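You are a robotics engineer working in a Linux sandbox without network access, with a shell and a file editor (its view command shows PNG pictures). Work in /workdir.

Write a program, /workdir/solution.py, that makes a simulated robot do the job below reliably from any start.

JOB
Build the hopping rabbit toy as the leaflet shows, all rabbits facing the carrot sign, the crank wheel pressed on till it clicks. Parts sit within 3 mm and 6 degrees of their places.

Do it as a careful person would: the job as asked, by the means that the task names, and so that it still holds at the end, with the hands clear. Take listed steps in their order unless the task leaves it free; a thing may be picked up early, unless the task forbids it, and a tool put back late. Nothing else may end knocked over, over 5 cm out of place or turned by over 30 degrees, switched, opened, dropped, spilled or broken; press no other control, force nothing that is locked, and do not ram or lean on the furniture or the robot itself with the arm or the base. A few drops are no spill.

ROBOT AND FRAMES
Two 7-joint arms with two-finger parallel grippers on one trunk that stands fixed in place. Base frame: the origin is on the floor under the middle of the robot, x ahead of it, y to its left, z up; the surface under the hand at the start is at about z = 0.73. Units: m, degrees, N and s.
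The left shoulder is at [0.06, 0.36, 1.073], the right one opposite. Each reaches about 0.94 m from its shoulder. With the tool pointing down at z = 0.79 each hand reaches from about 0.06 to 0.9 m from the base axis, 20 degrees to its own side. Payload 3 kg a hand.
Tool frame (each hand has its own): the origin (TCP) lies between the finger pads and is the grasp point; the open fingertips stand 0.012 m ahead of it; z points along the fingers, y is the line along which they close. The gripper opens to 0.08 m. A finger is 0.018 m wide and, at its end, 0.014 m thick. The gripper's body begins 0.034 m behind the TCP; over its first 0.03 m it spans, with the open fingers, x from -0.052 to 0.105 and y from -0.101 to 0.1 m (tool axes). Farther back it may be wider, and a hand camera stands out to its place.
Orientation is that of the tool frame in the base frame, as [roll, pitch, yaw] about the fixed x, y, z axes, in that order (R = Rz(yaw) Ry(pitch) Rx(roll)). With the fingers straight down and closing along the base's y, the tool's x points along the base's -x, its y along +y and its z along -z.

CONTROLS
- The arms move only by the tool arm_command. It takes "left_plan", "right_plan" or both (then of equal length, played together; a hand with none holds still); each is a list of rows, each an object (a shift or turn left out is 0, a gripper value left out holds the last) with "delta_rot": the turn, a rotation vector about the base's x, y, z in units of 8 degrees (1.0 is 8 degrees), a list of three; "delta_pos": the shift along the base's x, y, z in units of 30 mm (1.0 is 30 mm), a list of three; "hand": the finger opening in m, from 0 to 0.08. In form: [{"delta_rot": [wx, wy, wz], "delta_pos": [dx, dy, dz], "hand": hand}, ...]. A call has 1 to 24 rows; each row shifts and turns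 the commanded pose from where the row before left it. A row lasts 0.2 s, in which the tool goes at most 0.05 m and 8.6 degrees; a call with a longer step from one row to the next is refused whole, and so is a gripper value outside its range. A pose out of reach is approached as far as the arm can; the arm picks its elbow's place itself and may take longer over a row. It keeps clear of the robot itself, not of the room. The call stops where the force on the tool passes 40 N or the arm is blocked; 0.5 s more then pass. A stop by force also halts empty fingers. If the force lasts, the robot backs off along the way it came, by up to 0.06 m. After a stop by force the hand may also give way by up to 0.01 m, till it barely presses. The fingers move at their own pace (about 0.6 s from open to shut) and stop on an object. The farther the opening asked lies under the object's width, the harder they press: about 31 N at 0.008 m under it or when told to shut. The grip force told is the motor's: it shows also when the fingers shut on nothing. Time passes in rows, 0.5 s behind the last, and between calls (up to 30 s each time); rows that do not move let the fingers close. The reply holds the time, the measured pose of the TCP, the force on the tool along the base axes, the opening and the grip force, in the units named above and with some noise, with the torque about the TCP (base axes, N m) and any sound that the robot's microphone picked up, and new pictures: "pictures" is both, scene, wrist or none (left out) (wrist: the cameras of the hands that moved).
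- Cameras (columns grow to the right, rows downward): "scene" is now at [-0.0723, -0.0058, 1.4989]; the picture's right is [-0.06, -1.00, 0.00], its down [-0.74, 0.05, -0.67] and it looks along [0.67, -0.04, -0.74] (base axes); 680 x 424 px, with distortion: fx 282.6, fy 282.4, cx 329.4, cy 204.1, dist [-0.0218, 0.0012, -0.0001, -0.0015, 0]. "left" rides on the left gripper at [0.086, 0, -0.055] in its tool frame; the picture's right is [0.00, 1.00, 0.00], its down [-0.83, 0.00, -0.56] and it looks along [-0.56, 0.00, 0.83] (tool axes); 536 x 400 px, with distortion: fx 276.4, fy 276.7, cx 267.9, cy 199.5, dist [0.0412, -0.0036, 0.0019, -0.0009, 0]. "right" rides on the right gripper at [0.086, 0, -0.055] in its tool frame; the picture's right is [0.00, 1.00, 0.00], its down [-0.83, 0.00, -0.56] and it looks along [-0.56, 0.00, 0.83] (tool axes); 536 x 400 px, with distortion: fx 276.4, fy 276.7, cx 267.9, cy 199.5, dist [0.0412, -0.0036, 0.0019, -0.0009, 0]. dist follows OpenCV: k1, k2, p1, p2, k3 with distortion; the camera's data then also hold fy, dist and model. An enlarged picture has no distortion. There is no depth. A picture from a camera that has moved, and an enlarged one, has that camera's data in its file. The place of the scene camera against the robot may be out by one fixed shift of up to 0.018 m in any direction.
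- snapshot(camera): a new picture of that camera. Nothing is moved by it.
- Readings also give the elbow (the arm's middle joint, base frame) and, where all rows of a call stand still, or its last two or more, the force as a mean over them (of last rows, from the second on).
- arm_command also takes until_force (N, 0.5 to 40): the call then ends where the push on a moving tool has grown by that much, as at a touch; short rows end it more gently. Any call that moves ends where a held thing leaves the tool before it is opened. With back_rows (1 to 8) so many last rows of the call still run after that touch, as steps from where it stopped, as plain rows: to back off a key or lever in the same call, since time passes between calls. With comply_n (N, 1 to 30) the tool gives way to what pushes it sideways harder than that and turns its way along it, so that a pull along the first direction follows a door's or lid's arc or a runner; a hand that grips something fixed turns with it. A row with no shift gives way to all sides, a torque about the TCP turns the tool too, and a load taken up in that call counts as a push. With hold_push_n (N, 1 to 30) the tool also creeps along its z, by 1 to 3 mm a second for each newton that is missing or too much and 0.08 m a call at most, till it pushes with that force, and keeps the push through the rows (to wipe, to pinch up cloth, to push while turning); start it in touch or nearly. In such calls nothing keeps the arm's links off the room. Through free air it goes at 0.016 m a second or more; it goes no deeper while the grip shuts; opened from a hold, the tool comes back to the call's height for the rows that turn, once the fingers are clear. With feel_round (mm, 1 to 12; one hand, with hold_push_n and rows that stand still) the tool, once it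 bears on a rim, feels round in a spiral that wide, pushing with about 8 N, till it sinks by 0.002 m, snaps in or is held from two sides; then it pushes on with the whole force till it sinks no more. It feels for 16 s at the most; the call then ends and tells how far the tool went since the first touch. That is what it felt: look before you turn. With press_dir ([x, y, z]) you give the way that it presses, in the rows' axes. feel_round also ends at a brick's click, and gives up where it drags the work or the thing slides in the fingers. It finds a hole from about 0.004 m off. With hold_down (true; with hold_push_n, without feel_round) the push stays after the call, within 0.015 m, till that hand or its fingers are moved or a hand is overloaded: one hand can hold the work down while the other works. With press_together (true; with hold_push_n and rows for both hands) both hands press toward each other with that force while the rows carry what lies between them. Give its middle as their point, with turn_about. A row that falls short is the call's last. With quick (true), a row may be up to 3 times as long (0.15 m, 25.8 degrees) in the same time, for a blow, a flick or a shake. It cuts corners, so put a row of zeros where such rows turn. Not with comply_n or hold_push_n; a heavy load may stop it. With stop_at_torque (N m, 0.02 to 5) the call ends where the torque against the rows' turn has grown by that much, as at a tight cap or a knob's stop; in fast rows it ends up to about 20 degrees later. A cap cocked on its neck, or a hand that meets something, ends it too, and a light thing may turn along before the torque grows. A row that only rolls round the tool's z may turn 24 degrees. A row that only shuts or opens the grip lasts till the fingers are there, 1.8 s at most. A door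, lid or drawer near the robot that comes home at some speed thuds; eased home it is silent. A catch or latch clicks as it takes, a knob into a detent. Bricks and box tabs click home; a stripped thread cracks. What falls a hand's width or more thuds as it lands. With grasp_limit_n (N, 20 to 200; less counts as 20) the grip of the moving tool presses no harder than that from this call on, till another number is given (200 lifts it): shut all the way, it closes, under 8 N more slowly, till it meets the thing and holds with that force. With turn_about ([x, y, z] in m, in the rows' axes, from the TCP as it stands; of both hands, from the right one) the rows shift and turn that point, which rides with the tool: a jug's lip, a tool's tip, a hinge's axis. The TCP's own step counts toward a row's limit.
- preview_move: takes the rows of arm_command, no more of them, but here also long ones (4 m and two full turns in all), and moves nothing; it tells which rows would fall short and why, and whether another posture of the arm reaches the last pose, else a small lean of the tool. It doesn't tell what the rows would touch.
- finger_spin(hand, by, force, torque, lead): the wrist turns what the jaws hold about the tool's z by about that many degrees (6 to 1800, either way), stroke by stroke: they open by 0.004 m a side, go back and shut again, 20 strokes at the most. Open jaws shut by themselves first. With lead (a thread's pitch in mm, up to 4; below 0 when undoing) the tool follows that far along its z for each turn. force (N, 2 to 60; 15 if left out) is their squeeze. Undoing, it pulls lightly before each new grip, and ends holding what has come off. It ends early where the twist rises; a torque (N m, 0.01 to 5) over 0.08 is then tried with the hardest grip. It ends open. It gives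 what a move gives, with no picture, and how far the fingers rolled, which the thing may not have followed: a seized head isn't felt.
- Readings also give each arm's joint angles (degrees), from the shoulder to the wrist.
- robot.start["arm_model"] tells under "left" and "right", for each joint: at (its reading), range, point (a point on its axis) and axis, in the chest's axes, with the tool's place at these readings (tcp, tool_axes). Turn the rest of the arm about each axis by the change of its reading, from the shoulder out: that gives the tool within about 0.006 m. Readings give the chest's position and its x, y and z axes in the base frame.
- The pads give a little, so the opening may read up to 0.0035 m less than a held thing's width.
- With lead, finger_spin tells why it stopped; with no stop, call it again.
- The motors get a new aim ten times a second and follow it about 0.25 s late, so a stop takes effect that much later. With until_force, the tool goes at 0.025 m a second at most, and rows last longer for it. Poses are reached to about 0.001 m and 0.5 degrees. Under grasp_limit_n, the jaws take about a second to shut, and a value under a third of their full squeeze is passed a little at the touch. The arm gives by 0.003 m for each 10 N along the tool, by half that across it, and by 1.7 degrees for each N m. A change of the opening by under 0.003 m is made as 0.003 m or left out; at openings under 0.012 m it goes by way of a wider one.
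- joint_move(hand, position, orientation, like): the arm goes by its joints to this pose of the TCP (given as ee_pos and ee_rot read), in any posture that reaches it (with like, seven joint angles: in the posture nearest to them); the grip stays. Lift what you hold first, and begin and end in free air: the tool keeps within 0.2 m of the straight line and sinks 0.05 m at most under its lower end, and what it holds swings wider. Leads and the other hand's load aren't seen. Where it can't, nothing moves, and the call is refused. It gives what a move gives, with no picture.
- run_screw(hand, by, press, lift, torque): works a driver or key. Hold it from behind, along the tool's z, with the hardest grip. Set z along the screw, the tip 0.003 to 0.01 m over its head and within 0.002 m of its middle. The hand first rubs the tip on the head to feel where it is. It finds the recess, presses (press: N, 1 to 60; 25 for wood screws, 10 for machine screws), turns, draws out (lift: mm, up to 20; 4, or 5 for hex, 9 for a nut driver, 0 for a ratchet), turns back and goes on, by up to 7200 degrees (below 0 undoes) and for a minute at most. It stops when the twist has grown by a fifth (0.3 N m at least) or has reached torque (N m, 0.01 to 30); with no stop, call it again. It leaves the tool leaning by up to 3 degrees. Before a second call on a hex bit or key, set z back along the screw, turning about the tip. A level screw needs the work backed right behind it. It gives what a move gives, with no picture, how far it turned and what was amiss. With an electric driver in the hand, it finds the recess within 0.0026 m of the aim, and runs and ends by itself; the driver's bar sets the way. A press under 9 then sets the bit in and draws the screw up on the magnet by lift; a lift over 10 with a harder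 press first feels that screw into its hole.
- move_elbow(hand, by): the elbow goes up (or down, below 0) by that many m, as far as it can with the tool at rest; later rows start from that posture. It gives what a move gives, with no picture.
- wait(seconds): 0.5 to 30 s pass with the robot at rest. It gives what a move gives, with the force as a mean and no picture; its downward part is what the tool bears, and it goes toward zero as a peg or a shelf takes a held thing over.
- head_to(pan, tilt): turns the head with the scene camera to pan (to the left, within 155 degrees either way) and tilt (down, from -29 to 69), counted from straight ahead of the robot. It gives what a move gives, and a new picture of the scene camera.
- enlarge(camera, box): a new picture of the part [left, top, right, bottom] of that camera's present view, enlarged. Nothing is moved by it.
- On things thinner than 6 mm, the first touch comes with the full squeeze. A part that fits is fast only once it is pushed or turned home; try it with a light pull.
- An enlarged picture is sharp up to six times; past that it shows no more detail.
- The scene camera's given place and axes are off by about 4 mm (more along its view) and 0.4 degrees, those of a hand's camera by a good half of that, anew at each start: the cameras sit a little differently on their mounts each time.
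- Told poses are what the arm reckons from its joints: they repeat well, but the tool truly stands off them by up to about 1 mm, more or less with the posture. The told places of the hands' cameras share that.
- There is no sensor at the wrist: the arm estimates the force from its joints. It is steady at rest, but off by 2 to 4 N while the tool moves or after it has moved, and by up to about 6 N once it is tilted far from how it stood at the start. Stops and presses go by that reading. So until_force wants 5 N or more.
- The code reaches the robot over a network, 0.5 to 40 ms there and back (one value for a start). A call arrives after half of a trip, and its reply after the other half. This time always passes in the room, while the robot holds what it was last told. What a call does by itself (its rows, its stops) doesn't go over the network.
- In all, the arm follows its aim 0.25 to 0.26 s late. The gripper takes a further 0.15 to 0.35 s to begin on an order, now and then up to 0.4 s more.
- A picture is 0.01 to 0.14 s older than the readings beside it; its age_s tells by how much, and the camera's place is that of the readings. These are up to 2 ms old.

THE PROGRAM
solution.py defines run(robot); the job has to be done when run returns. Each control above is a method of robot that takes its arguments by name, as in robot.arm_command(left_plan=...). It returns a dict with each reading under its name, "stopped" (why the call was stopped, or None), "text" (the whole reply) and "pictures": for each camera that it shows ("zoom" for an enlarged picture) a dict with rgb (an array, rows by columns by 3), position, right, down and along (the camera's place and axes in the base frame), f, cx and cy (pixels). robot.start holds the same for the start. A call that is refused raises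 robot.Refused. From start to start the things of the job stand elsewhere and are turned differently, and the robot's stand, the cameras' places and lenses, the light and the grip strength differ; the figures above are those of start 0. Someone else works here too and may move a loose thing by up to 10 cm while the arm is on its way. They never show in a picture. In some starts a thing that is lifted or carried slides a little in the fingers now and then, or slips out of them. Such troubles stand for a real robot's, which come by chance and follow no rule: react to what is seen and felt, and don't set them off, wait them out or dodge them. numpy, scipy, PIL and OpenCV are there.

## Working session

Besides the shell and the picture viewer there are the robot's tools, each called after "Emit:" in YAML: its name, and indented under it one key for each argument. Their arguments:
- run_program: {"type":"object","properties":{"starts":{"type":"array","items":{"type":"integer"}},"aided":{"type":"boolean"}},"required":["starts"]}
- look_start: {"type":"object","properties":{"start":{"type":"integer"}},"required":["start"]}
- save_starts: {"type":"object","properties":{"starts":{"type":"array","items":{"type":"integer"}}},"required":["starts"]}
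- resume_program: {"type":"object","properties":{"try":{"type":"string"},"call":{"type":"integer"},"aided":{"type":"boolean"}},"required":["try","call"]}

Start 0 reads:
clock: 0.0
left_ee_pos: [0.5108, 0.1772, 1.0925]
left_ee_rot: [-180.0, 0.0, -179.9]
left_force: [0.0, 0.0, 0.0]
left_torque: [0.0, 0.0, 0.0]
left_finger_gap: 0.0801
left_grip_force: 0.0
left_joint angles: [16.1, -11.4, 5.7, 128.1, 1.3, 63.3, 21.1]
left_elbow: [0.0749, 0.3471, 1.399]
right_ee_pos: [0.6609, -0.2097, 0.9892]
right_ee_rot: [180.0, -0.1, -179.9]
right_force: [0.0, 0.0, 0.0]
right_torque: [0.0, 0.0, 0.0]
right_finger_gap: 0.0801
right_grip_force: 0.0
right_joint angles: [9.7, 16.9, 4.7, 108.5, -1.7, 54.7, 15.1]
right_elbow: [0.2268, -0.3251, 1.3511]
chest position: [0.0001, 0.0, 1.0731]
chest axes: [[1.0, 0.0004, 0.0], [-0.0004, 1.0, 0.0], [0.0, 0.0, 1.0]]
head pan, tilt: [-3.6, 47.8]
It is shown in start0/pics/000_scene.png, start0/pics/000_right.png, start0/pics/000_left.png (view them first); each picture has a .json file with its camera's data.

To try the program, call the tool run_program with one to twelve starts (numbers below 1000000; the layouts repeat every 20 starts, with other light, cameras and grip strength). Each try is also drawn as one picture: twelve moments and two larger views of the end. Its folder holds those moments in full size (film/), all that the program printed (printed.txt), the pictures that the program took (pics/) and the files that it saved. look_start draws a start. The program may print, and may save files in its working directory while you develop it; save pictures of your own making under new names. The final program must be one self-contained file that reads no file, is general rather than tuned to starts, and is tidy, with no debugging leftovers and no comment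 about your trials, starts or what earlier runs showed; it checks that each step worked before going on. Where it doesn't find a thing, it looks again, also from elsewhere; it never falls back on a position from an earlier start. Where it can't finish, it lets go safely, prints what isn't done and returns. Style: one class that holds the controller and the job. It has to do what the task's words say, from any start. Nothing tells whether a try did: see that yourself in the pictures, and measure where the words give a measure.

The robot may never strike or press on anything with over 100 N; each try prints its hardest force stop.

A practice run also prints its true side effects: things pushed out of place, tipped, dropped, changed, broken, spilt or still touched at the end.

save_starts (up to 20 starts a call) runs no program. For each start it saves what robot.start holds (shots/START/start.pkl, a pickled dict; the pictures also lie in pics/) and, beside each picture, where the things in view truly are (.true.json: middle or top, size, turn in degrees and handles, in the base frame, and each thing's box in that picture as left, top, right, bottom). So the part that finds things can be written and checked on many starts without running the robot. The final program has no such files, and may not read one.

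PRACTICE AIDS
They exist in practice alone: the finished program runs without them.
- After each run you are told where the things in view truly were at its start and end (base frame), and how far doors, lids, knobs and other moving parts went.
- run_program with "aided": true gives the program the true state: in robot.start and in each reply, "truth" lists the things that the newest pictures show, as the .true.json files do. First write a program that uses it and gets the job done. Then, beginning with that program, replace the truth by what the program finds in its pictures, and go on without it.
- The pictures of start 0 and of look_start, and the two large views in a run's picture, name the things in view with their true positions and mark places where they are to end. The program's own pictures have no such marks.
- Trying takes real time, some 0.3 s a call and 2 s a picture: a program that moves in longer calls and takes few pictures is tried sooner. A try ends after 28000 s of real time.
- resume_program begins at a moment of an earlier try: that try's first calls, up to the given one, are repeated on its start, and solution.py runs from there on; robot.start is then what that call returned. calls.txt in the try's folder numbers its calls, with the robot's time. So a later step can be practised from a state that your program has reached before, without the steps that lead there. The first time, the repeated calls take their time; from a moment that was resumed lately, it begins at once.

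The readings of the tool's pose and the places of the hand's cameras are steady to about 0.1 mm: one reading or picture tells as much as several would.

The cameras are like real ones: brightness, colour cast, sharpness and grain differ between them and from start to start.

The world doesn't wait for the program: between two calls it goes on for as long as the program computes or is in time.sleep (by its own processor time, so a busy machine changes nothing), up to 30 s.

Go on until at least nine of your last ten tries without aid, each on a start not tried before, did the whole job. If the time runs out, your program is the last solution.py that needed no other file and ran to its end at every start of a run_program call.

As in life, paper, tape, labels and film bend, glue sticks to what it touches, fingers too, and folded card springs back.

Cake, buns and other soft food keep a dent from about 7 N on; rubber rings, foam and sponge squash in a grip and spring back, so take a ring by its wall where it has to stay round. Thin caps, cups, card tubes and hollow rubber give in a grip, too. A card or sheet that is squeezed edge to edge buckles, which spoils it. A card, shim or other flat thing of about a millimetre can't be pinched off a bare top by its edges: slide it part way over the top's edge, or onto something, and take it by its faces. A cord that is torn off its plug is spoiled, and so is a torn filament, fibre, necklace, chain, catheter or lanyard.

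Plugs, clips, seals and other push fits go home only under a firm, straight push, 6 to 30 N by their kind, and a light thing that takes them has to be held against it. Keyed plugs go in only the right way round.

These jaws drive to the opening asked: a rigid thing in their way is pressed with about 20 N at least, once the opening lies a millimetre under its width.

```bash
cd /workdir; ls -laR . | head -60; cat start0/pics/*.json; nproc; free -g; python3 -c "import cv2, scipy, numpy; print(cv2.__version__, scipy.__version__, numpy.__version__)"
```

```text
.:
total 16
drwxr-xr-x  4 agent agent 4096 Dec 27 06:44 .
drwxr-xr-x 22 root  root  4096 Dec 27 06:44 ..
drwxr-xr-x  2 agent agent 4096 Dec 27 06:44 pics
drwxr-xr-x  3 agent agent 4096 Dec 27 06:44 start0

./pics:
total 8
drwxr-xr-x 2 agent agent 4096 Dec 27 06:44 .
drwxr-xr-x 4 agent agent 4096 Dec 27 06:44 ..

./start0:
total 12
drwxr-xr-x 3 agent agent 4096 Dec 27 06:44 .
drwxr-xr-x 4 agent agent 4096 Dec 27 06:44 ..
drwxr-xr-x 2 agent agent 4096 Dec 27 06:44 pics

./start0/pics:
total 1052
drwxr-xr-x 2 agent agent   4096 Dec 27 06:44 .
drwxr-xr-x 3 agent agent   4096 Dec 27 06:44 ..
-rw-r--r-- 1 agent agent    272 Jan  1  1970 000_left.json
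-rw-r--r-- 1 agent agent 318590 Jan  1  1970 000_left.png
-rw-r--r-- 1 agent agent    275 Jan  1  1970 000_right.json
-rw-r--r-- 1 agent agent 302894 Jan  1  1970 000_right.png
-rw-r--r-- 1 agent agent    280 Jan  1  1970 000_scene.json
-rw-r--r-- 1 agent agent 433948 Jan  1  1970 000_scene.png
{"position": [0.4248, 0.1769, 1.1479], "right": [-0.0002, 1.0, -0.0], "down": [0.8275, 0.0001, 0.5614], "along": [0.5614, 0.0002, -0.8275], "f": 276.4, "cx": 267.9, "cy": 199.5, "fy": 276.7, "dist": [0.0412, -0.0036, 0.0019, -0.0009, 0], "model": "radial", "age_s": 0.108}{"position": [0.5754, -0.2088, 1.0431], "right": [-0.0006, 1.0, -0.0007], "down": [0.828, 0.0009, 0.5609], "along": [0.5609, -0.0002, -0.828], "f": 276.4, "cx": 267.9, "cy": 199.5, "fy": 276.7, "dist": [0.0412, -0.0036, 0.0019, -0.0009, 0], "model": "radial", "age_s": 0.115}{"position": [-0.0723, -0.0058, 1.4989], "right": [-0.0626, -0.998, 0.0], "down": [-0.7389, 0.0463, -0.6722], "along": [0.6709, -0.0421, -0.7404], "f": 282.6, "cx": 329.4, "cy": 204.1, "fy": 282.4, "dist": [-0.0218, 0.0012, -0.0001, -0.0015, 0], "model": "radial", "age_s": 0.109}2
               total        used        free      shared  buff/cache   available
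Mem:               3           0           3           0           0           3
Swap:              0           0           0
4.12.0 1.16.1 2.3.5
```

View /workdir/start0/pics/000_scene.png

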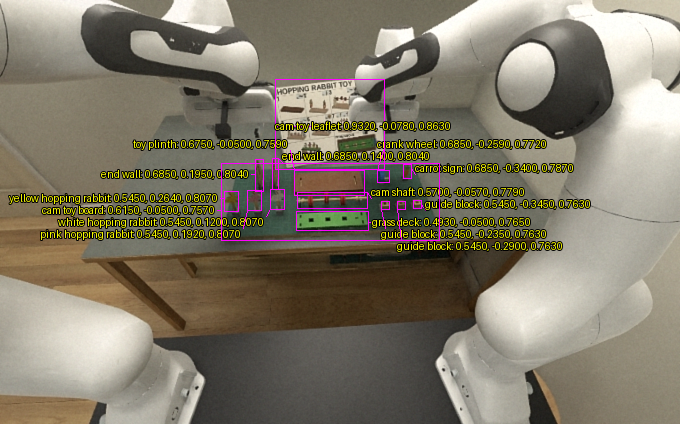

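View /workdir/start0/pics/000_right.png

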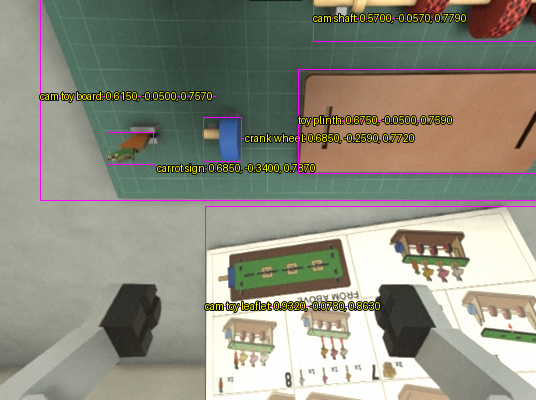

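View /workdir/start0/pics/000_left.png

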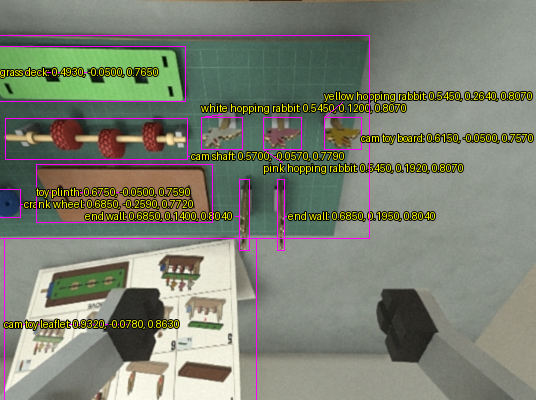

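Emit:
save_starts:
  starts: [0,1,2,3,4,5,6,7,8,9,10,11,12,13,14,15,16,17,18,19]

```text
shots/0: start.pkl, pics/000_scene.true.json, pics/000_right.true.json, pics/000_left.true.json
shots/1: start.pkl, pics/000_scene.true.json, pics/000_right.true.json, pics/000_left.true.json
shots/2: start.pkl, pics/000_scene.true.json, pics/000_right.true.json, pics/000_left.true.json
shots/3: start.pkl, pics/000_scene.true.json, pics/000_right.true.json, pics/000_left.true.json
shots/4: start.pkl, pics/000_scene.true.json, pics/000_right.true.json, pics/000_left.true.json
shots/5: start.pkl, pics/000_scene.true.json, pics/000_right.true.json, pics/000_left.true.json
shots/6: start.pkl, pics/000_scene.true.json, pics/000_right.true.json, pics/000_left.true.json
shots/7: start.pkl, pics/000_scene.true.json, pics/000_right.true.json, pics/000_left.true.json
shots/8: start.pkl, pics/000_scene.true.json, pics/000_right.true.json, pics/000_left.true.json
shots/9: start.pkl, pics/000_scene.true.json, pics/000_right.true.json, pics/000_left.true.json
shots/10: start.pkl, pics/000_scene.true.json, pics/000_right.true.json, pics/000_left.true.json
shots/11: start.pkl, pics/000_scene.true.json, pics/000_right.true.json, pics/000_left.true.json
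shots/12: start.pkl, pics/000_scene.true.json, pics/000_right.true.json, pics/000_left.true.json
shots/13: start.pkl, pics/000_scene.true.json, pics/000_right.true.json, pics/000_left.true.json
shots/14: start.pkl, pics/000_scene.true.json, pics/000_right.true.json, pics/000_left.true.json
shots/15: start.pkl, pics/000_scene.true.json, pics/000_right.true.json, pics/000_left.true.json
shots/16: start.pkl, pics/000_scene.true.json, pics/000_right.true.json, pics/000_left.true.json
shots/17: start.pkl, pics/000_scene.true.json, pics/000_right.true.json, pics/000_left.true.json
shots/18: start.pkl, pics/000_scene.true.json, pics/000_right.true.json, pics/000_left.true.json
shots/19: start.pkl, pics/000_scene.true.json, pics/000_right.true.json, pics/000_left.true.json
```

Emit:
look_start:
  start: 1

```text
clock: 0.0
left_ee_pos: [0.5209, 0.3433, 1.0247]
left_ee_rot: [-180.0, 0.0, 180.0]
left_force: [0.0, 0.0, 0.0]
left_torque: [0.0, 0.0, 0.0]
left_finger_gap: 0.0801
left_grip_force: 0.0
left_joint angles: [1.2, -11.5, 0.9, 138.8, 0.2, 52.6, 2.0]
left_elbow: [0.0779, 0.3581, 1.399]
right_ee_pos: [0.5197, -0.1267, 0.9948]
right_ee_rot: [-180.0, 0.0, 180.0]
right_force: [0.0, 0.0, 0.0]
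right_torque: [0.0, 0.0, 0.0]
right_finger_gap: 0.0801
right_grip_force: 0.1
right_joint angles: [22.3, 0.0, 4.6, 130.7, 0.0, 49.3, 26.9]
right_elbow: [0.133, -0.3231, 1.3889]
chest position: [-0.0, -0.0001, 1.0729]
chest axes: [[1.0, 0.0004, 0.0], [-0.0004, 1.0, 0.0], [0.0, 0.0, 1.0]]
head pan, tilt: [3.2, 45.1]
pictures: runs/002_start1/pics/000_scene.png, runs/002_start1/pics/000_right.png, runs/002_start1/pics/000_left.png
```

```bash
cd /workdir; ls shots/0 shots/0/pics; cat shots/0/pics/000_scene.true.json; python3 -c "
import pickle
s=pickle.load(open('shots/0/start.pkl','rb'))
for k,v in s.items():
    if k=='pictures':
        for c,p in v.items(): print(c,{a:(b if a!='rgb' else b.shape) for a,b in p.items()})
    else: print(k,':',v)
"
```

```text
shots/0:
pics
start.pkl

shots/0/pics:
000_left.json
000_left.png
000_left.true.json
000_right.json
000_right.png
000_right.true.json
000_scene.json
000_scene.png
000_scene.true.json
{"time_s": 0.0, "things": [{"name": "end wall", "centre": [0.685, 0.14, 0.804], "size": [0.005, 0.08, 0.108], "yaw": -90.0, "tilt": 0, "foot_top_z": [0.75, 0.858], "box": [272, 158, 278, 189]}, {"name": "end wall", "centre": [0.685, 0.195, 0.804], "size": [0.005, 0.08, 0.108], "yaw": -90.0, "tilt": 0, "foot_top_z": [0.75, 0.858], "box": [255, 159, 263, 191]}, {"name": "cam shaft", "centre": [0.57, -0.057, 0.779], "size": [0.05, 0.052, 0.238], "yaw": -146.0, "tilt": 90, "foot_top_z": [0.754, 0.804], "box": [297, 192, 367, 208]}, {"name": "grass deck", "centre": [0.493, -0.05, 0.765], "size": [0.228, 0.058, 0.01], "yaw": -90.0, "tilt": 0, "foot_top_z": [0.76, 0.77], "box": [296, 211, 368, 230]}, {"name": "guide block", "centre": [0.545, -0.235, 0.763], "size": [0.022, 0.022, 0.026], "yaw": -90.0, "tilt": 0, "foot_top_z": [0.75, 0.776], "box":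 [381, 201, 389, 209]}, {"name": "white hopping rabbit", "centre": [0.545, 0.12, 0.807], "size": [0.045, 0.008, 0.114], "yaw": -90.0, "tilt": 0, "foot_top_z": [0.75, 0.864], "box": [270, 189, 284, 209]}, {"name": "guide block", "centre": [0.545, -0.29, 0.763], "size": [0.022, 0.022, 0.026], "yaw": -90.0, "tilt": 0, "foot_top_z": [0.75, 0.776], "box": [397, 201, 405, 209]}, {"name": "pink hopping rabbit", "centre": [0.545, 0.192, 0.807], "size": [0.045, 0.008, 0.114], "yaw": -90.0, "tilt": 0, "foot_top_z": [0.75, 0.864], "box": [247, 190, 261, 210]}, {"name": "guide block", "centre": [0.545, -0.345, 0.763], "size": [0.022, 0.022, 0.026], "yaw": -90.0, "tilt": 0, "foot_top_z": [0.75, 0.776], "box": [413, 200, 421, 208]}, {"name": "yellow hopping rabbit", "centre": [0.545, 0.264, 0.807], "size": [0.045, 0.008, 0.114], "yaw": -90.0, "tilt": 0, "foot_top_z": [0.75, 0.864], "box": [224, 191, 238, 211]}, {"name": "carrot sign", "centre": [0.685, -0.34, 0.787], "size": [0.022, 0.005, 0.074], "yaw": -90.0, "tilt": 0, "foot_top_z": [0.75, 0.824], "box": [403, 164, 411, 178]}, {"name": "crank wheel", "centre": [0.685, -0.259, 0.772], "size": [0.043, 0.043, 0.039], "yaw": 163.0, "tilt": 90, "foot_top_z": [0.75, 0.793], "box": [377, 170, 389, 182]}, {"name": "toy plinth", "centre": [0.675, -0.05, 0.759], "size": [0.25, 0.1, 0.018], "yaw": -90.0, "tilt": 0, "foot_top_z": [0.75, 0.768], "box": [294, 170, 364, 195]}, {"name": "cam toy board", "centre": [0.615, -0.05, 0.757], "size": [0.7, 0.32, 0.054], "yaw": -90.0, "tilt": 0, "foot_top_z": [0.73, 0.784], "box": [221, 163, 439, 240]}, {"name": "cam toy leaflet", "centre": [0.932, -0.078, 0.863], "size": [0.42, 0.193, 0.265], "yaw": -78.0, "tilt": 0, "foot_top_z": [0.73, 0.995], "box": [275, 79, 384, 169]}]}stopped : None
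text : clock: 0.0
left_ee_pos: [0.5108, 0.1772, 1.0925]
left_ee_rot: [-180.0, 0.0, -179.9]
left_force: [0.0, 0.0, 0.0]
left_torque: [0.0, 0.0, 0.0]
left_finger_gap: 0.0801
left_grip_force: 0.0
left_joint angles: [16.1, -11.4, 5.7, 128.1, 1.3, 63.3, 21.1]
left_elbow: [0.0749, 0.3471, 1.399]
right_ee_pos: [0.6609, -0.2097, 0.9892]
right_ee_rot: [180.0, -0.1, -179.9]
right_force: [0.0, 0.0, 0.0]
right_torque: [0.0, 0.0, 0.0]
right_finger_gap: 0.0801
right_grip_force: 0.0
right_joint angles: [9.7, 16.9, 4.7, 108.5, -1.7, 54.7, 15.1]
right_elbow: [0.2268, -0.3251, 1.3511]
chest position: [0.0001, 0.0, 1.0731]
chest axes: [[1.0, 0.0004, 0.0], [-0.0004, 1.0, 0.0], [0.0, 0.0, 1.0]]
head pan, tilt: [-3.6, 47.8]
clock : 0.0
left_ee_pos : [0.5108, 0.1772, 1.0925]
left_ee_rot : [-180.0, 0.0, -179.9]
left_force : [0.0, 0.0, 0.0]
left_torque : [0.0, 0.0, 0.0]
left_finger_gap : 0.0801
left_grip_force : 0.0
left_joint angles : [16.1, -11.4, 5.7, 128.1, 1.3, 63.3, 21.1]
left_elbow : [0.0749, 0.3471, 1.399]
right_ee_pos : [0.6609, -0.2097, 0.9892]
right_ee_rot : [180.0, -0.1, -179.9]
right_force : [0.0, 0.0, 0.0]
right_torque : [0.0, 0.0, 0.0]
right_finger_gap : 0.0801
right_grip_force : 0.0
right_joint angles : [9.7, 16.9, 4.7, 108.5, -1.7, 54.7, 15.1]
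right_elbow : [0.2268, -0.3251, 1.3511]
chest position : [0.0001, 0.0, 1.0731]
chest axes : [[1.0, 0.0004, 0.0], [-0.0004, 1.0, 0.0], [0.0, 0.0, 1.0]]
head pan, tilt : [-3.6, 47.8]
scene {'position': array([-0.0723, -0.0058,  1.4989]), 'right': array([-0.0626, -0.998 ,  0.    ]), 'down': array([-0.7389,  0.0463, -0.6722]), 'along': array([ 0.6709, -0.0421, -0.7404]), 'f': 282.6, 'cx': 329.4, 'cy': 204.1, 'fy': 282.4, 'dist': array([-0.0218,  0.0012, -0.0001, -0.0015,  0.    ]), 'model': 'radial', 'age_s': 0.109, 'rgb': (424, 680, 3)}
right {'position': array([ 0.5754, -0.2088,  1.0431]), 'right': array([-6.e-04,  1.e+00, -7.e-04]), 'down': array([0.828 , 0.0009, 0.5609]), 'along': array([ 5.609e-01, -2.000e-04, -8.280e-01]), 'f': 276.4, 'cx': 267.9, 'cy': 199.5, 'fy': 276.7, 'dist': array([ 0.0412, -0.0036,  0.0019, -0.0009,  0.    ]), 'model': 'radial', 'age_s': 0.115, 'rgb': (400, 536, 3)}
left {'position': array([0.4248, 0.1769, 1.1479]), 'right': array([-2.e-04,  1.e+00, -0.e+00]), 'down': array([8.275e-01, 1.000e-04, 5.614e-01]), 'along': array([ 5.614e-01,  2.000e-04, -8.275e-01]), 'f': 276.4, 'cx': 267.9, 'cy': 199.5, 'fy': 276.7, 'dist': array([ 0.0412, -0.0036,  0.0019, -0.0009,  0.    ]), 'model': 'radial', 'age_s': 0.108, 'rgb': (400, 536, 3)}
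arm_model : {'left': {'at': [16.05, -11.41, 5.73, 128.13, 1.27, 63.26, 21.13], 'range': [[-164.0, 164.0], [-99.0, 99.0], [-164.0, 164.0], [6.0, 174.0], [-164.0, 164.0], [-33.0, 179.0], [-209.0, 119.0]], 'point': [[0.06, 0.36, 0.0], [0.06, 0.36, 0.0], [-0.0001, 0.3773, 0.3098], [0.075, 0.3471, 0.326], [0.4288, 0.2086, 0.2267], [0.4288, 0.2086, 0.2267], [0.5109, 0.177, 0.1197]], 'axis': [[0.0, 0.0, -1.0], [0.2766, 0.961, 0.0], [0.1901, -0.0547, -0.9802], [0.3692, 0.9292, 0.0197], [-0.833, 0.3214, 0.4503], [0.3599, 0.933, 0.0], [0.0005, -0.0001, 1.0]], 'slides': [False, False, False, False, False, False, False], 'tcp': [0.5108, 0.177, 0.0197], 'tool_axes': [[-1.0, -0.0006, 0.0005], [-0.0006, 1.0, 0.0001], [-0.0005, 0.0001, -1.0]]}, 'right': {'at': [9.71, 16.93, 4.67, 108.48, -1.67, 54.72, 15.09], 'range': [[-164.0, 164.0], [-99.0, 99.0], [-164.0, 164.0], [6.0, 174.0], [-164.0, 164.0], [-33.0, 179.0], [-209.0, 119.0]], 'point': [[0.06, -0.36, 0.0], [0.06, -0.36, 0.0], [0.1507, -0.3445, 0.3023], [0.2271, -0.3246, 0.2783], [0.5761, -0.2326, 0.1235], [0.5761, -0.2326, 0.1235], [0.661, -0.2097, 0.0163]], 'axis': [[0.0, 0.0, 1.0], [-0.1686, 0.9857, 0.0], [0.2871, 0.0491, 0.9566], [-0.2448, 0.9693, 0.0237], [0.7873, 0.213, -0.5785], [-0.2613, 0.9653, -0.0001], [-0.0011, -0.0004, -1.0]], 'slides': [False, False, False, False, False, False, False], 'tcp': [0.6609, -0.2097, -0.0837], 'tool_axes': [[-1.0, -0.001, 0.0011], [-0.001, 1.0, -0.0004], [-0.0011, -0.0004, -1.0]]}}
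```

View /workdir/runs/002_start1/pics/000_scene.png

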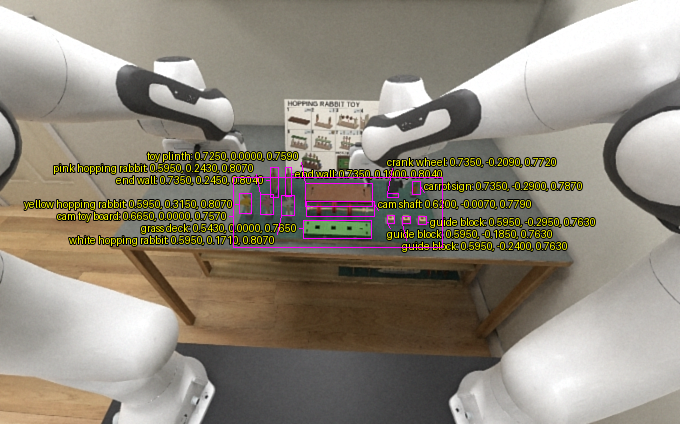

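```bash
cd /workdir; cat > tab.py <<'E'
import json,pickle,numpy as np
for s in range(20):
    th={}
    T=json.load(open(f'shots/{s}/pics/000_scene.true.json'))['things']
    st=pickle.load(open(f'shots/{s}/start.pkl','rb'))
    b=[t for t in T if t['name']=='cam toy board'][0]
    print('== start',s,'board',b['centre'],b['size'],b['yaw'],'L',st['left_ee_pos'],'R',st['right_ee_pos'],st['head pan, tilt'],st['chest position'])
    c=np.array(b['centre']);a=np.radians(b['yaw']+90);R=np.array([[np.cos(a),np.sin(a),0],[-np.sin(a),np.cos(a),0],[0,0,1]])
    for t in T:
        if t is b: continue
        p=R@(np.array(t['centre'])-c)
        print('   %-22s %7.3f %7.3f %7.3f'%(t['name'],p[0],p[1],t['centre'][2]),t['size'],round(t['yaw']-b['yaw'],1),t['tilt'])
E
python3 tab.py | head -150
```

```text
== start 0 board [0.615, -0.05, 0.757] [0.7, 0.32, 0.054] -90.0 L [0.5108, 0.1772, 1.0925] R [0.6609, -0.2097, 0.9892] [-3.6, 47.8] [0.0001, 0.0, 1.0731]
   end wall                 0.070   0.190   0.804 [0.005, 0.08, 0.108] 0.0 0
   end wall                 0.070   0.245   0.804 [0.005, 0.08, 0.108] 0.0 0
   cam shaft               -0.045  -0.007   0.779 [0.05, 0.052, 0.238] -56.0 90
   grass deck              -0.122   0.000   0.765 [0.228, 0.058, 0.01] 0.0 0
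   guide block             -0.070  -0.185   0.763 [0.022, 0.022, 0.026] 0.0 0
   white hopping rabbit    -0.070   0.170   0.807 [0.045, 0.008, 0.114] 0.0 0
   guide block             -0.070  -0.240   0.763 [0.022, 0.022, 0.026] 0.0 0
   pink hopping rabbit     -0.070   0.242   0.807 [0.045, 0.008, 0.114] 0.0 0
   guide block             -0.070  -0.295   0.763 [0.022, 0.022, 0.026] 0.0 0
   yellow hopping rabbit   -0.070   0.314   0.807 [0.045, 0.008, 0.114] 0.0 0
   carrot sign              0.070  -0.290   0.787 [0.022, 0.005, 0.074] 0.0 0
   crank wheel              0.070  -0.209   0.772 [0.043, 0.043, 0.039] 253.0 90
   toy plinth               0.060   0.000   0.759 [0.25, 0.1, 0.018] 0.0 0
   cam toy leaflet          0.317  -0.028   0.863 [0.42, 0.193, 0.265] 12.0 0
== start 1 board [0.665, 0.0, 0.757] [0.7, 0.32, 0.054] -90.0 L [0.5209, 0.3433, 1.0247] R [0.5197, -0.1267, 0.9948] [3.2, 45.1] [-0.0, -0.0001, 1.0729]
   end wall                 0.070   0.190   0.804 [0.005, 0.08, 0.108] 0.0 0
   end wall                 0.070   0.245   0.804 [0.005, 0.08, 0.108] 0.0 0
   cam shaft               -0.045  -0.007   0.779 [0.05, 0.052, 0.238] -56.0 90
   grass deck              -0.122   0.000   0.765 [0.228, 0.058, 0.01] 0.0 0
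   guide block             -0.070  -0.185   0.763 [0.022, 0.022, 0.026] 0.0 0
   white hopping rabbit    -0.070   0.171   0.807 [0.045, 0.008, 0.114] 0.0 0
   guide block             -0.070  -0.240   0.763 [0.022, 0.022, 0.026] 0.0 0
   pink hopping rabbit     -0.070   0.243   0.807 [0.045, 0.008, 0.114] 0.0 0
   guide block             -0.070  -0.295   0.763 [0.022, 0.022, 0.026] 0.0 0
   yellow hopping rabbit   -0.070   0.315   0.807 [0.045, 0.008, 0.114] 0.0 0
   carrot sign              0.070  -0.290   0.787 [0.022, 0.005, 0.074] 0.0 0
   crank wheel              0.070  -0.209   0.772 [0.043, 0.043, 0.039] 253.0 90
   toy plinth               0.060   0.000   0.759 [0.25, 0.1, 0.018] 0.0 0
== start 2 board [0.565, 0.05, 0.757] [0.7, 0.32, 0.054] -90.0 L [0.4951, 0.3398, 0.9943] R [0.527, -0.1357, 1.0857] [2.9, 48.4] [0.0001, -0.0001, 1.0728]
   end wall                 0.070   0.190   0.804 [0.005, 0.08, 0.108] 0.0 0
   end wall                 0.070   0.245   0.804 [0.005, 0.08, 0.108] 0.0 0
   cam shaft               -0.045  -0.007   0.779 [0.05, 0.052, 0.238] -56.0 90
   grass deck              -0.122   0.000   0.765 [0.228, 0.058, 0.01] 0.0 0
   guide block             -0.070  -0.185   0.763 [0.022, 0.022, 0.026] 0.0 0
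   white hopping rabbit    -0.070   0.170   0.807 [0.045, 0.008, 0.114] 0.0 0
   guide block             -0.070  -0.240   0.763 [0.022, 0.022, 0.026] 0.0 0
   pink hopping rabbit     -0.070   0.242   0.807 [0.045, 0.008, 0.114] 0.0 0
   guide block             -0.070  -0.295   0.763 [0.022, 0.022, 0.026] 0.0 0
   yellow hopping rabbit   -0.070   0.314   0.807 [0.045, 0.008, 0.114] 0.0 0
   carrot sign              0.070  -0.290   0.787 [0.022, 0.005, 0.074] 0.0 0
   crank wheel              0.070  -0.209   0.772 [0.043, 0.043, 0.039] 253.0 90
   toy plinth               0.060   0.000   0.759 [0.25, 0.1, 0.018] 0.0 0
== start 3 board [0.515, -0.1, 0.757] [0.7, 0.32, 0.054] -90.0 L [0.5847, 0.1402, 1.0539] R [0.5237, -0.2273, 1.0028] [-1.6, 51.4] [0.0001, -0.0, 1.0729]
   end wall                 0.070   0.190   0.804 [0.005, 0.08, 0.108] 0.0 0
   end wall                 0.070   0.245   0.804 [0.005, 0.08, 0.108] 0.0 0
   cam shaft               -0.045  -0.007   0.779 [0.05, 0.052, 0.238] -56.0 90
   grass deck              -0.122   0.000   0.765 [0.228, 0.058, 0.01] 0.0 0
   guide block             -0.070  -0.185   0.763 [0.022, 0.022, 0.026] 0.0 0
   white hopping rabbit    -0.070   0.170   0.807 [0.045, 0.008, 0.114] 0.0 0
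   guide block             -0.070  -0.240   0.763 [0.022, 0.022, 0.026] 0.0 0
   pink hopping rabbit     -0.070   0.242   0.807 [0.045, 0.008, 0.114] 0.0 0
   guide block             -0.070  -0.295   0.763 [0.022, 0.022, 0.026] 0.0 0
   yellow hopping rabbit   -0.070   0.314   0.807 [0.045, 0.008, 0.114] 0.0 0
   carrot sign              0.070  -0.290   0.787 [0.022, 0.005, 0.074] 0.0 0
   crank wheel              0.070  -0.209   0.772 [0.043, 0.043, 0.039] 253.0 90
   toy plinth               0.060   0.000   0.759 [0.25, 0.1, 0.018] 0.0 0
   cam toy leaflet          0.302  -0.019   0.863 [0.42, 0.193, 0.265] -6.0 0
== start 4 board [0.615, 0.05, 0.757] [0.7, 0.32, 0.054] -90.0 L [0.5489, 0.4331, 1.0508] R [0.6324, -0.1504, 1.0081] [5.3, 46.9] [-0.0001, 0.0001, 1.073]
   end wall                 0.070   0.190   0.804 [0.005, 0.08, 0.108] 0.0 0
   end wall                 0.070   0.245   0.804 [0.005, 0.08, 0.108] 0.0 0
   cam shaft               -0.045  -0.007   0.779 [0.05, 0.052, 0.238] -56.0 90
   grass deck              -0.122   0.000   0.765 [0.228, 0.058, 0.01] 0.0 0
   guide block             -0.070  -0.185   0.763 [0.022, 0.022, 0.026] 0.0 0
   white hopping rabbit    -0.070   0.170   0.807 [0.045, 0.008, 0.114] 0.0 0
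   guide block             -0.070  -0.240   0.763 [0.022, 0.022, 0.026] 0.0 0
   pink hopping rabbit     -0.070   0.242   0.807 [0.045, 0.008, 0.114] 0.0 0
   guide block             -0.070  -0.295   0.763 [0.022, 0.022, 0.026] 0.0 0
   yellow hopping rabbit   -0.070   0.314   0.807 [0.045, 0.008, 0.114] 0.0 0
   carrot sign              0.070  -0.290   0.787 [0.022, 0.005, 0.074] 0.0 0
   crank wheel              0.070  -0.209   0.772 [0.043, 0.043, 0.039] 253.0 90
   toy plinth               0.060   0.000   0.759 [0.25, 0.1, 0.018] 0.0 0
   cam toy leaflet          0.325  -0.020   0.863 [0.42, 0.193, 0.265] -5.0 0
== start 5 board [0.565, -0.05, 0.757] [0.7, 0.32, 0.054] -90.0 L [0.6351, 0.2415, 0.9943] R [0.4717, -0.2273, 1.0726] [-5.3, 49.6] [0.0001, 0.0001, 1.073]
   end wall                 0.070   0.190   0.804 [0.005, 0.08, 0.108] 0.0 0
   end wall                 0.070   0.245   0.804 [0.005, 0.08, 0.108] 0.0 0
   cam shaft               -0.045  -0.007   0.779 [0.05, 0.052, 0.238] -56.0 90
   grass deck              -0.122   0.000   0.765 [0.228, 0.058, 0.01] 0.0 0
   guide block             -0.070  -0.185   0.763 [0.022, 0.022, 0.026] 0.0 0
   white hopping rabbit    -0.070   0.170   0.807 [0.045, 0.008, 0.114] 0.0 0
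   guide block             -0.070  -0.240   0.763 [0.022, 0.022, 0.026] 0.0 0
   pink hopping rabbit     -0.070   0.242   0.807 [0.045, 0.008, 0.114] 0.0 0
   guide block             -0.070  -0.295   0.763 [0.022, 0.022, 0.026] 0.0 0
   yellow hopping rabbit   -0.070   0.314   0.807 [0.045, 0.008, 0.114] 0.0 0
   carrot sign              0.070  -0.290   0.787 [0.022, 0.005, 0.074] 0.0 0
   crank wheel              0.070  -0.209   0.772 [0.043, 0.043, 0.039] 253.0 90
   cam toy leaflet          0.320   0.106   0.863 [0.42, 0.193, 0.265] -5.0 0
   toy plinth               0.060   0.000   0.759 [0.25, 0.1, 0.018] 0.0 0
== start 6 board [0.665, 0.05, 0.757] [0.7, 0.32, 0.054] -90.0 L [0.5963, 0.317, 1.0911] R [0.5693, -0.1973, 0.9919] [2.9, 45.4] [-0.0, 0.0002, 1.0729]
   end wall                 0.070   0.190   0.804 [0.005, 0.08, 0.108] 0.0 0
   end wall                 0.070   0.245   0.804 [0.005, 0.08, 0.108] 0.0 0
   cam shaft               -0.045  -0.007   0.779 [0.05, 0.052, 0.238] -56.0 90
   grass deck              -0.122   0.000   0.765 [0.228, 0.058, 0.01] 0.0 0
   guide block             -0.070  -0.185   0.763 [0.022, 0.022, 0.026] 0.0 0
   white hopping rabbit    -0.070   0.170   0.807 [0.045, 0.008, 0.114] 0.0 0
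   guide block             -0.070  -0.240   0.763 [0.022, 0.022, 0.026] 0.0 0
   pink hopping rabbit     -0.070   0.242   0.807 [0.045, 0.008, 0.114] 0.0 0
   guide block             -0.070  -0.295   0.763 [0.022, 0.022, 0.026] 0.0 0
   yellow hopping rabbit   -0.070   0.314   0.807 [0.045, 0.008, 0.114] 0.0 0
   carrot sign              0.070  -0.290   0.787 [0.022, 0.005, 0.074] 0.0 0
   crank wheel              0.070  -0.210   0.772 [0.043, 0.043, 0.039] 253.0 90
   toy plinth               0.060   0.000   0.759 [0.25, 0.1, 0.018] 0.0 0
== start 7 board [0.665, 0.0, 0.757] [0.7, 0.32, 0.054] -90.0 L [0.5538, 0.315, 1.0649] R [0.6215, -0.1971, 0.9941] [3.5, 45.3] [0.0, -0.0001, 1.0729]
   end wall                 0.070   0.190   0.804 [0.005, 0.08, 0.108] 0.0 0
   end wall                 0.070   0.245   0.804 [0.005, 0.08, 0.108] 0.0 0
   cam shaft               -0.045  -0.007   0.779 [0.05, 0.052, 0.238] -56.0 90
   grass deck              -0.122   0.000   0.765 [0.228, 0.058, 0.01] 0.0 0
   guide block             -0.070  -0.185   0.763 [0.022, 0.022, 0.026] 0.0 0
   white hopping rabbit    -0.070   0.171   0.807 [0.045, 0.008, 0.114] 0.0 0
   guide block             -0.070  -0.240   0.763 [0.022, 0.022, 0.026] 0.0 0
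   pink hopping rabbit     -0.070   0.243   0.807 [0.045, 0.008, 0.114] 0.0 0
   guide block             -0.070  -0.295   0.763 [0.022, 0.022, 0.026] 0.0 0
   yellow hopping rabbit   -0.070   0.315   0.807 [0.045, 0.008, 0.114] 0.0 0
   carrot sign              0.070  -0.290   0.787 [0.022, 0.005, 0.074] 0.0 0
   crank wheel              0.070  -0.209   0.772 [0.043, 0.043, 0.039] 253.0 90
   toy plinth               0.060   0.000   0.759 [0.25, 0.1, 0.018] 0.0 0
   cam toy leaflet          0.290  -0.018   0.863 [0.42, 0.193, 0.265] 1.0 0
== start 8 board [0.665, 0.05, 0.757] [0.7, 0.32, 0.054] -90.0 L [0.452, 0.3115, 1.0898] R [0.6399, -0.1889, 1.0421] [7.3, 45.2] [-0.0, -0.0, 1.0729]
   end wall                 0.070   0.190   0.804 [0.005, 0.08, 0.108] 0.0 0
   end wall                 0.070   0.245   0.804 [0.005, 0.08, 0.108] 0.0 0
   cam shaft               -0.045  -0.007   0.779 [0.05, 0.052, 0.238] -56.0 90
   grass deck              -0.122   0.000   0.765 [0.228, 0.058, 0.01] 0.0 0
   guide block             -0.070  -0.185   0.763 [0.022, 0.022, 0.026] 0.0 0
   white hopping rabbit    -0.070   0.170   0.807 [0.045, 0.008, 0.114] 0.0 0
   guide block             -0.070  -0.240   0.763 [0.022, 0.022, 0.026] 0.0 0
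   pink hopping rabbit     -0.070   0.242   0.807 [0.045, 0.008, 0.114] 0.0 0
   guide block             -0.070  -0.295   0.763 [0.022, 0.022, 0.026] 0.0 0
   yellow hopping rabbit   -0.070   0.314   0.807 [0.045, 0.008, 0.114] 0.0 0
   carrot sign              0.070  -0.290   0.787 [0.022, 0.005, 0.074] 0.0 0
   crank wheel              0.070  -0.210   0.772 [0.043, 0.043, 0.039] 253.0 90
   toy plinth               0.060   0.000   0.759 [0.25, 0.1, 0.018] 0.0 0
   cam toy leaflet          0.334  -0.081   0.863 [0.42, 0.193, 0.265] 6.0 0
== start 9 board [0.565, 0.05, 0.757] [0.7, 0.32, 0.054] -90.0 L [0.451, 0.3168, 1.0055] R [0.608, -0.1219, 1.0842] [7.8, 48.7] [-0.0001, -0.0001, 1.0729]
   end wall                 0.070   0.190   0.804 [0.005, 0.08, 0.108] 0.0 0
   end wall                 0.070   0.245   0.804 [0.005, 0.08, 0.108] 0.0 0
   cam shaft               -0.045  -0.007   0.779 [0.05, 0.052, 0.238] -56.0 90
   grass deck              -0.122   0.000   0.765 [0.228, 0.058, 0.01] 0.0 0
   guide block             -0.070  -0.185   0.763 [0.022, 0.022, 0.026] 0.0 0
   white hopping rabbit    -0.070   0.170   0.807 [0.045, 0.008, 0.114] 0.0 0
   guide block             -0.070  -0.240   0.763 [0.022, 0.022, 0.026] 0.0 0
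   pink hopping rabbit     -0.070   0.242   0.807 [0.045, 0.008, 0.114] 0.0 0
   guide block             -0.070  -0.295   0.763 [0.022, 0.022, 0.026] 0.0 0
   yellow hopping rabbit   -0.070   0.314   0.807 [0.045, 0.008, 0.114] 0.0 0
   carrot sign              0.070  -0.290   0.787 [0.022, 0.005, 0.074] 0.0 0
   crank wheel              0.070  -0.210   0.772 [0.043, 0.043, 0.039] 253.0 90
   toy plinth               0.060   0.000   0.759 [0.25, 0.1, 0.018] 0.0 0
== start 10 board [0.565, -0.05, 0.757] [0.7, 0.32, 0.054] -90.0 L [0.5422, 0.2326, 1.0081] R [0.5284, -0.2314, 0.9953] [0.5, 49.0] [-0.0001, 0.0001, 1.0728]
   end wall                 0.070   0.190   0.804 [0.005, 0.08, 0.108] 0.0 0
   end wall                 0.070   0.245   0.804 [0.005, 0.08, 0.108] 0.0 0
   cam shaft               -0.045  -0.007   0.779 [0.05, 0.052, 0.238] -56.0 90
```

```bash
cd /workdir; python3 tab.py | grep -E "==|leaflet" | cut -c1-150; python3 tab.py | grep -v -E "==|leaflet" | sort | uniq -c
```

```text
== start 0 board [0.615, -0.05, 0.757] [0.7, 0.32, 0.054] -90.0 L [0.5108, 0.1772, 1.0925] R [0.6609, -0.2097, 0.9892] [-3.6, 47.8] [0.0001, 0.0, 1.07
   cam toy leaflet          0.317  -0.028   0.863 [0.42, 0.193, 0.265] 12.0 0
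== start 1 board [0.665, 0.0, 0.757] [0.7, 0.32, 0.054] -90.0 L [0.5209, 0.3433, 1.0247] R [0.5197, -0.1267, 0.9948] [3.2, 45.1] [-0.0, -0.0001, 1.072
== start 2 board [0.565, 0.05, 0.757] [0.7, 0.32, 0.054] -90.0 L [0.4951, 0.3398, 0.9943] R [0.527, -0.1357, 1.0857] [2.9, 48.4] [0.0001, -0.0001, 1.0
== start 3 board [0.515, -0.1, 0.757] [0.7, 0.32, 0.054] -90.0 L [0.5847, 0.1402, 1.0539] R [0.5237, -0.2273, 1.0028] [-1.6, 51.4] [0.0001, -0.0, 1.07
   cam toy leaflet          0.302  -0.019   0.863 [0.42, 0.193, 0.265] -6.0 0
== start 4 board [0.615, 0.05, 0.757] [0.7, 0.32, 0.054] -90.0 L [0.5489, 0.4331, 1.0508] R [0.6324, -0.1504, 1.0081] [5.3, 46.9] [-0.0001, 0.0001, 1.
   cam toy leaflet          0.325  -0.020   0.863 [0.42, 0.193, 0.265] -5.0 0
== start 5 board [0.565, -0.05, 0.757] [0.7, 0.32, 0.054] -90.0 L [0.6351, 0.2415, 0.9943] R [0.4717, -0.2273, 1.0726] [-5.3, 49.6] [0.0001, 0.0001, 1
   cam toy leaflet          0.320   0.106   0.863 [0.42, 0.193, 0.265] -5.0 0
== start 6 board [0.665, 0.05, 0.757] [0.7, 0.32, 0.054] -90.0 L [0.5963, 0.317, 1.0911] R [0.5693, -0.1973, 0.9919] [2.9, 45.4] [-0.0, 0.0002, 1.0729
== start 7 board [0.665, 0.0, 0.757] [0.7, 0.32, 0.054] -90.0 L [0.5538, 0.315, 1.0649] R [0.6215, -0.1971, 0.9941] [3.5, 45.3] [0.0, -0.0001, 1.0729]
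   cam toy leaflet          0.290  -0.018   0.863 [0.42, 0.193, 0.265] 1.0 0
== start 8 board [0.665, 0.05, 0.757] [0.7, 0.32, 0.054] -90.0 L [0.452, 0.3115, 1.0898] R [0.6399, -0.1889, 1.0421] [7.3, 45.2] [-0.0, -0.0, 1.0729]
   cam toy leaflet          0.334  -0.081   0.863 [0.42, 0.193, 0.265] 6.0 0
== start 9 board [0.565, 0.05, 0.757] [0.7, 0.32, 0.054] -90.0 L [0.451, 0.3168, 1.0055] R [0.608, -0.1219, 1.0842] [7.8, 48.7] [-0.0001, -0.0001, 1.0
== start 10 board [0.565, -0.05, 0.757] [0.7, 0.32, 0.054] -90.0 L [0.5422, 0.2326, 1.0081] R [0.5284, -0.2314, 0.9953] [0.5, 49.0] [-0.0001, 0.0001, 
== start 11 board [0.715, 0.05, 0.757] [0.7, 0.32, 0.054] -90.0 L [0.6081, 0.3329, 1.0055] R [0.6453, -0.1323, 1.0834] [5.3, 43.9] [0.0002, 0.0002, 1.
== start 12 board [0.715, -0.05, 0.757] [0.7, 0.32, 0.054] -90.0 L [0.5617, 0.227, 1.079] R [0.5792, -0.2153, 1.0509] [2.1, 43.9] [0.0001, 0.0001, 1.0
== start 13 board [0.615, 0.0, 0.757] [0.7, 0.32, 0.054] -90.0 L [0.4757, 0.2282, 1.0191] R [0.604, -0.1592, 1.0703] [7.5, 47.1] [-0.0001, -0.0001, 1.
   cam toy leaflet          0.306   0.001   0.863 [0.42, 0.193, 0.265] 2.0 0
== start 14 board [0.565, 0.05, 0.757] [0.7, 0.32, 0.054] -90.0 L [0.5528, 0.3196, 1.055] R [0.4072, -0.0513, 1.0863] [5.7, 49.0] [0.0, -0.0, 1.0729]
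== start 15 board [0.615, 0.05, 0.757] [0.7, 0.32, 0.054] -90.0 L [0.5885, 0.3264, 1.0188] R [0.5618, -0.1123, 1.0515] [5.6, 46.9] [0.0, 0.0001, 1.073
   cam toy leaflet          0.322   0.079   0.863 [0.42, 0.193, 0.265] 11.0 0
== start 16 board [0.615, 0.0, 0.757] [0.7, 0.32, 0.054] -90.0 L [0.612, 0.2747, 1.0828] R [0.5696, -0.1507, 1.0969] [6.8, 46.7] [-0.0001, -0.0, 1.072
   cam toy leaflet          0.303   0.079   0.863 [0.42, 0.193, 0.265] 0.0 0
== start 17 board [0.665, 0.05, 0.757] [0.7, 0.32, 0.054] -90.0 L [0.5575, 0.3399, 1.0833] R [0.5102, -0.093, 1.0174] [4.8, 44.8] [0.0001, 0.0001, 1.0
== start 18 board [0.565, -0.05, 0.757] [0.7, 0.32, 0.054] -90.0 L [0.5647, 0.2726, 1.0691] R [0.5191, -0.2335, 1.0417] [-1.2, 48.1] [0.0001, -0.0, 1.
   cam toy leaflet          0.292  -0.078   0.863 [0.42, 0.193, 0.265] 0.0 0
== start 19 board [0.565, 0.0, 0.757] [0.7, 0.32, 0.054] -90.0 L [0.6017, 0.3051, 0.9975] R [0.5202, -0.1464, 1.0305] [5.6, 48.9] [0.0, -0.0, 1.073]
   cam toy leaflet          0.287   0.076   0.863 [0.42, 0.193, 0.265] 2.0 0
     20    cam shaft               -0.045  -0.007   0.779 [0.05, 0.052, 0.238] -56.0 90
     20    carrot sign              0.070  -0.290   0.787 [0.022, 0.005, 0.074] 0.0 0
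     13    crank wheel              0.070  -0.209   0.772 [0.043, 0.043, 0.039] 253.0 90
      7    crank wheel              0.070  -0.210   0.772 [0.043, 0.043, 0.039] 253.0 90
     20    end wall                 0.070   0.190   0.804 [0.005, 0.08, 0.108] 0.0 0
     20    end wall                 0.070   0.245   0.804 [0.005, 0.08, 0.108] 0.0 0
     20    grass deck              -0.122   0.000   0.765 [0.228, 0.058, 0.01] 0.0 0
     20    guide block             -0.070  -0.185   0.763 [0.022, 0.022, 0.026] 0.0 0
     20    guide block             -0.070  -0.240   0.763 [0.022, 0.022, 0.026] 0.0 0
     20    guide block             -0.070  -0.295   0.763 [0.022, 0.022, 0.026] 0.0 0
     16    pink hopping rabbit     -0.070   0.242   0.807 [0.045, 0.008, 0.114] 0.0 0
      4    pink hopping rabbit     -0.070   0.243   0.807 [0.045, 0.008, 0.114] 0.0 0
     20    toy plinth               0.060   0.000   0.759 [0.25, 0.1, 0.018] 0.0 0
     16    white hopping rabbit    -0.070   0.170   0.807 [0.045, 0.008, 0.114] 0.0 0
      4    white hopping rabbit    -0.070   0.171   0.807 [0.045, 0.008, 0.114] 0.0 0
     16    yellow hopping rabbit   -0.070   0.314   0.807 [0.045, 0.008, 0.114] 0.0 0
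      4    yellow hopping rabbit   -0.070   0.315   0.807 [0.045, 0.008, 0.114] 0.0 0
```

```bash
cd /workdir; mkdir -p dev; cat > dev/base.py <<'E'
import numpy as np, cv2, pickle, time
from scipy.spatial.transform import Rotation as Rot

DOWN = np.diag([-1.0, 1.0, -1.0])
def rot(axis, deg):
    v = {'x':[1,0,0],'y':[0,1,0],'z':[0,0,1]}[axis] if isinstance(axis,str) else axis
    return Rot.from_rotvec(np.radians(deg)*np.array(v,float)).as_matrix()
CAMP = np.array([0.086,0,-0.055]); CAMA=np.array([-0.5614,0,0.8275])

class Dev:
    def __init__(s, robot):
        s.r = robot; s.last = robot.start; s.n=0
    def pose(s,h):
        return np.array(s.last[h+'_ee_pos']), Rot.from_euler('xyz', s.last[h+'_ee_rot'], degrees=True).as_matrix()
    def move(s,h,p,R=None,hand=None,step=0.04,ang=8.0,**kw):
        p0,R0=s.pose(h)
        R=R0 if R is None else R
        d=np.array(p)-p0; w=np.degrees(Rot.from_matrix(R@R0.T).as_rotvec())
        n=int(max(1,np.ceil(np.linalg.norm(d)/step),np.ceil(np.linalg.norm(w)/ang)))
        row={'delta_pos':list(d/n/0.03),'delta_rot':list(w/n/8)}
        if hand is not None: row['hand']=hand
        while n>0:
            k=min(n,24); n-=k
            s.last=s.r.arm_command(**{h+'_plan':[row]*k},**kw)
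            if s.last['stopped']: print('STOP',s.last['stopped']); break
        return s.last
    def grip(s,h,w,**kw):
        s.last=s.r.arm_command(**{h+'_plan':[{'hand':w}]},**kw); return s.last
    def keep(s,name,pic,rep=None):
        d=dict(pic); 
        if rep is not None: d['rep']={k:v for k,v in rep.items() if k!='pictures'}
        pickle.dump(d,open(name+'.pkl','wb'))
        cv2.imwrite(name+'.png',pic['rgb'][:,:,::-1])
    def snap(s,cam,name):
        r=s.r.snapshot(camera=cam); s.keep(name,r['pictures'][cam],r); return r['pictures'][cam]
    def zoom(s,cam,box,name):
        r=s.r.enlarge(camera=cam,box=[int(b) for b in box]); s.keep(name,r['pictures']['zoom'],r); return r['pictures']['zoom']
    def look(s,h,target,R,dist):
        p=np.array(target)-R@(CAMP+CAMA*dist)
        s.move(h,p,R)
        print('look',h,np.round(p,3),s.last[h+'_ee_pos'],s.last[h+'_ee_rot'],s.last[h+'_joint angles'])
E
cat > dev/e1.py <<'E'
def run(robot):
    d=Dev(robot)
    print(robot.start.keys())
    d.move('left',[0.45,0.42,1.05],DOWN)
    d.move('right',[0.45,-0.45,1.05],DOWN)
    print(d.last['text'])
    d.snap('scene','s0')
    d.zoom('scene',[270,70,395,175],'s_leaf')
    d.zoom('scene',[215,150,330,245],'s_l')
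    d.zoom('scene',[330,150,445,245],'s_r')
    d.zoom('scene',[275,160,390,240],'s_m')
    R=rot('y',-25)@DOWN
    d.look('right',[0.93,-0.078,0.863],R,0.33)
    d.snap('right','leaf0')
    d.zoom('right',[60,40,476,340],'leaf1')
    d.zoom('right',[60,40,270,200],'leaf2')
    d.zoom('right',[266,40,476,200],'leaf3')
    d.zoom('right',[60,180,270,340],'leaf4')
    d.zoom('right',[266,180,476,340],'leaf5')
E
cat dev/base.py dev/e1.py > solution.py
```

```text
(no output)
```

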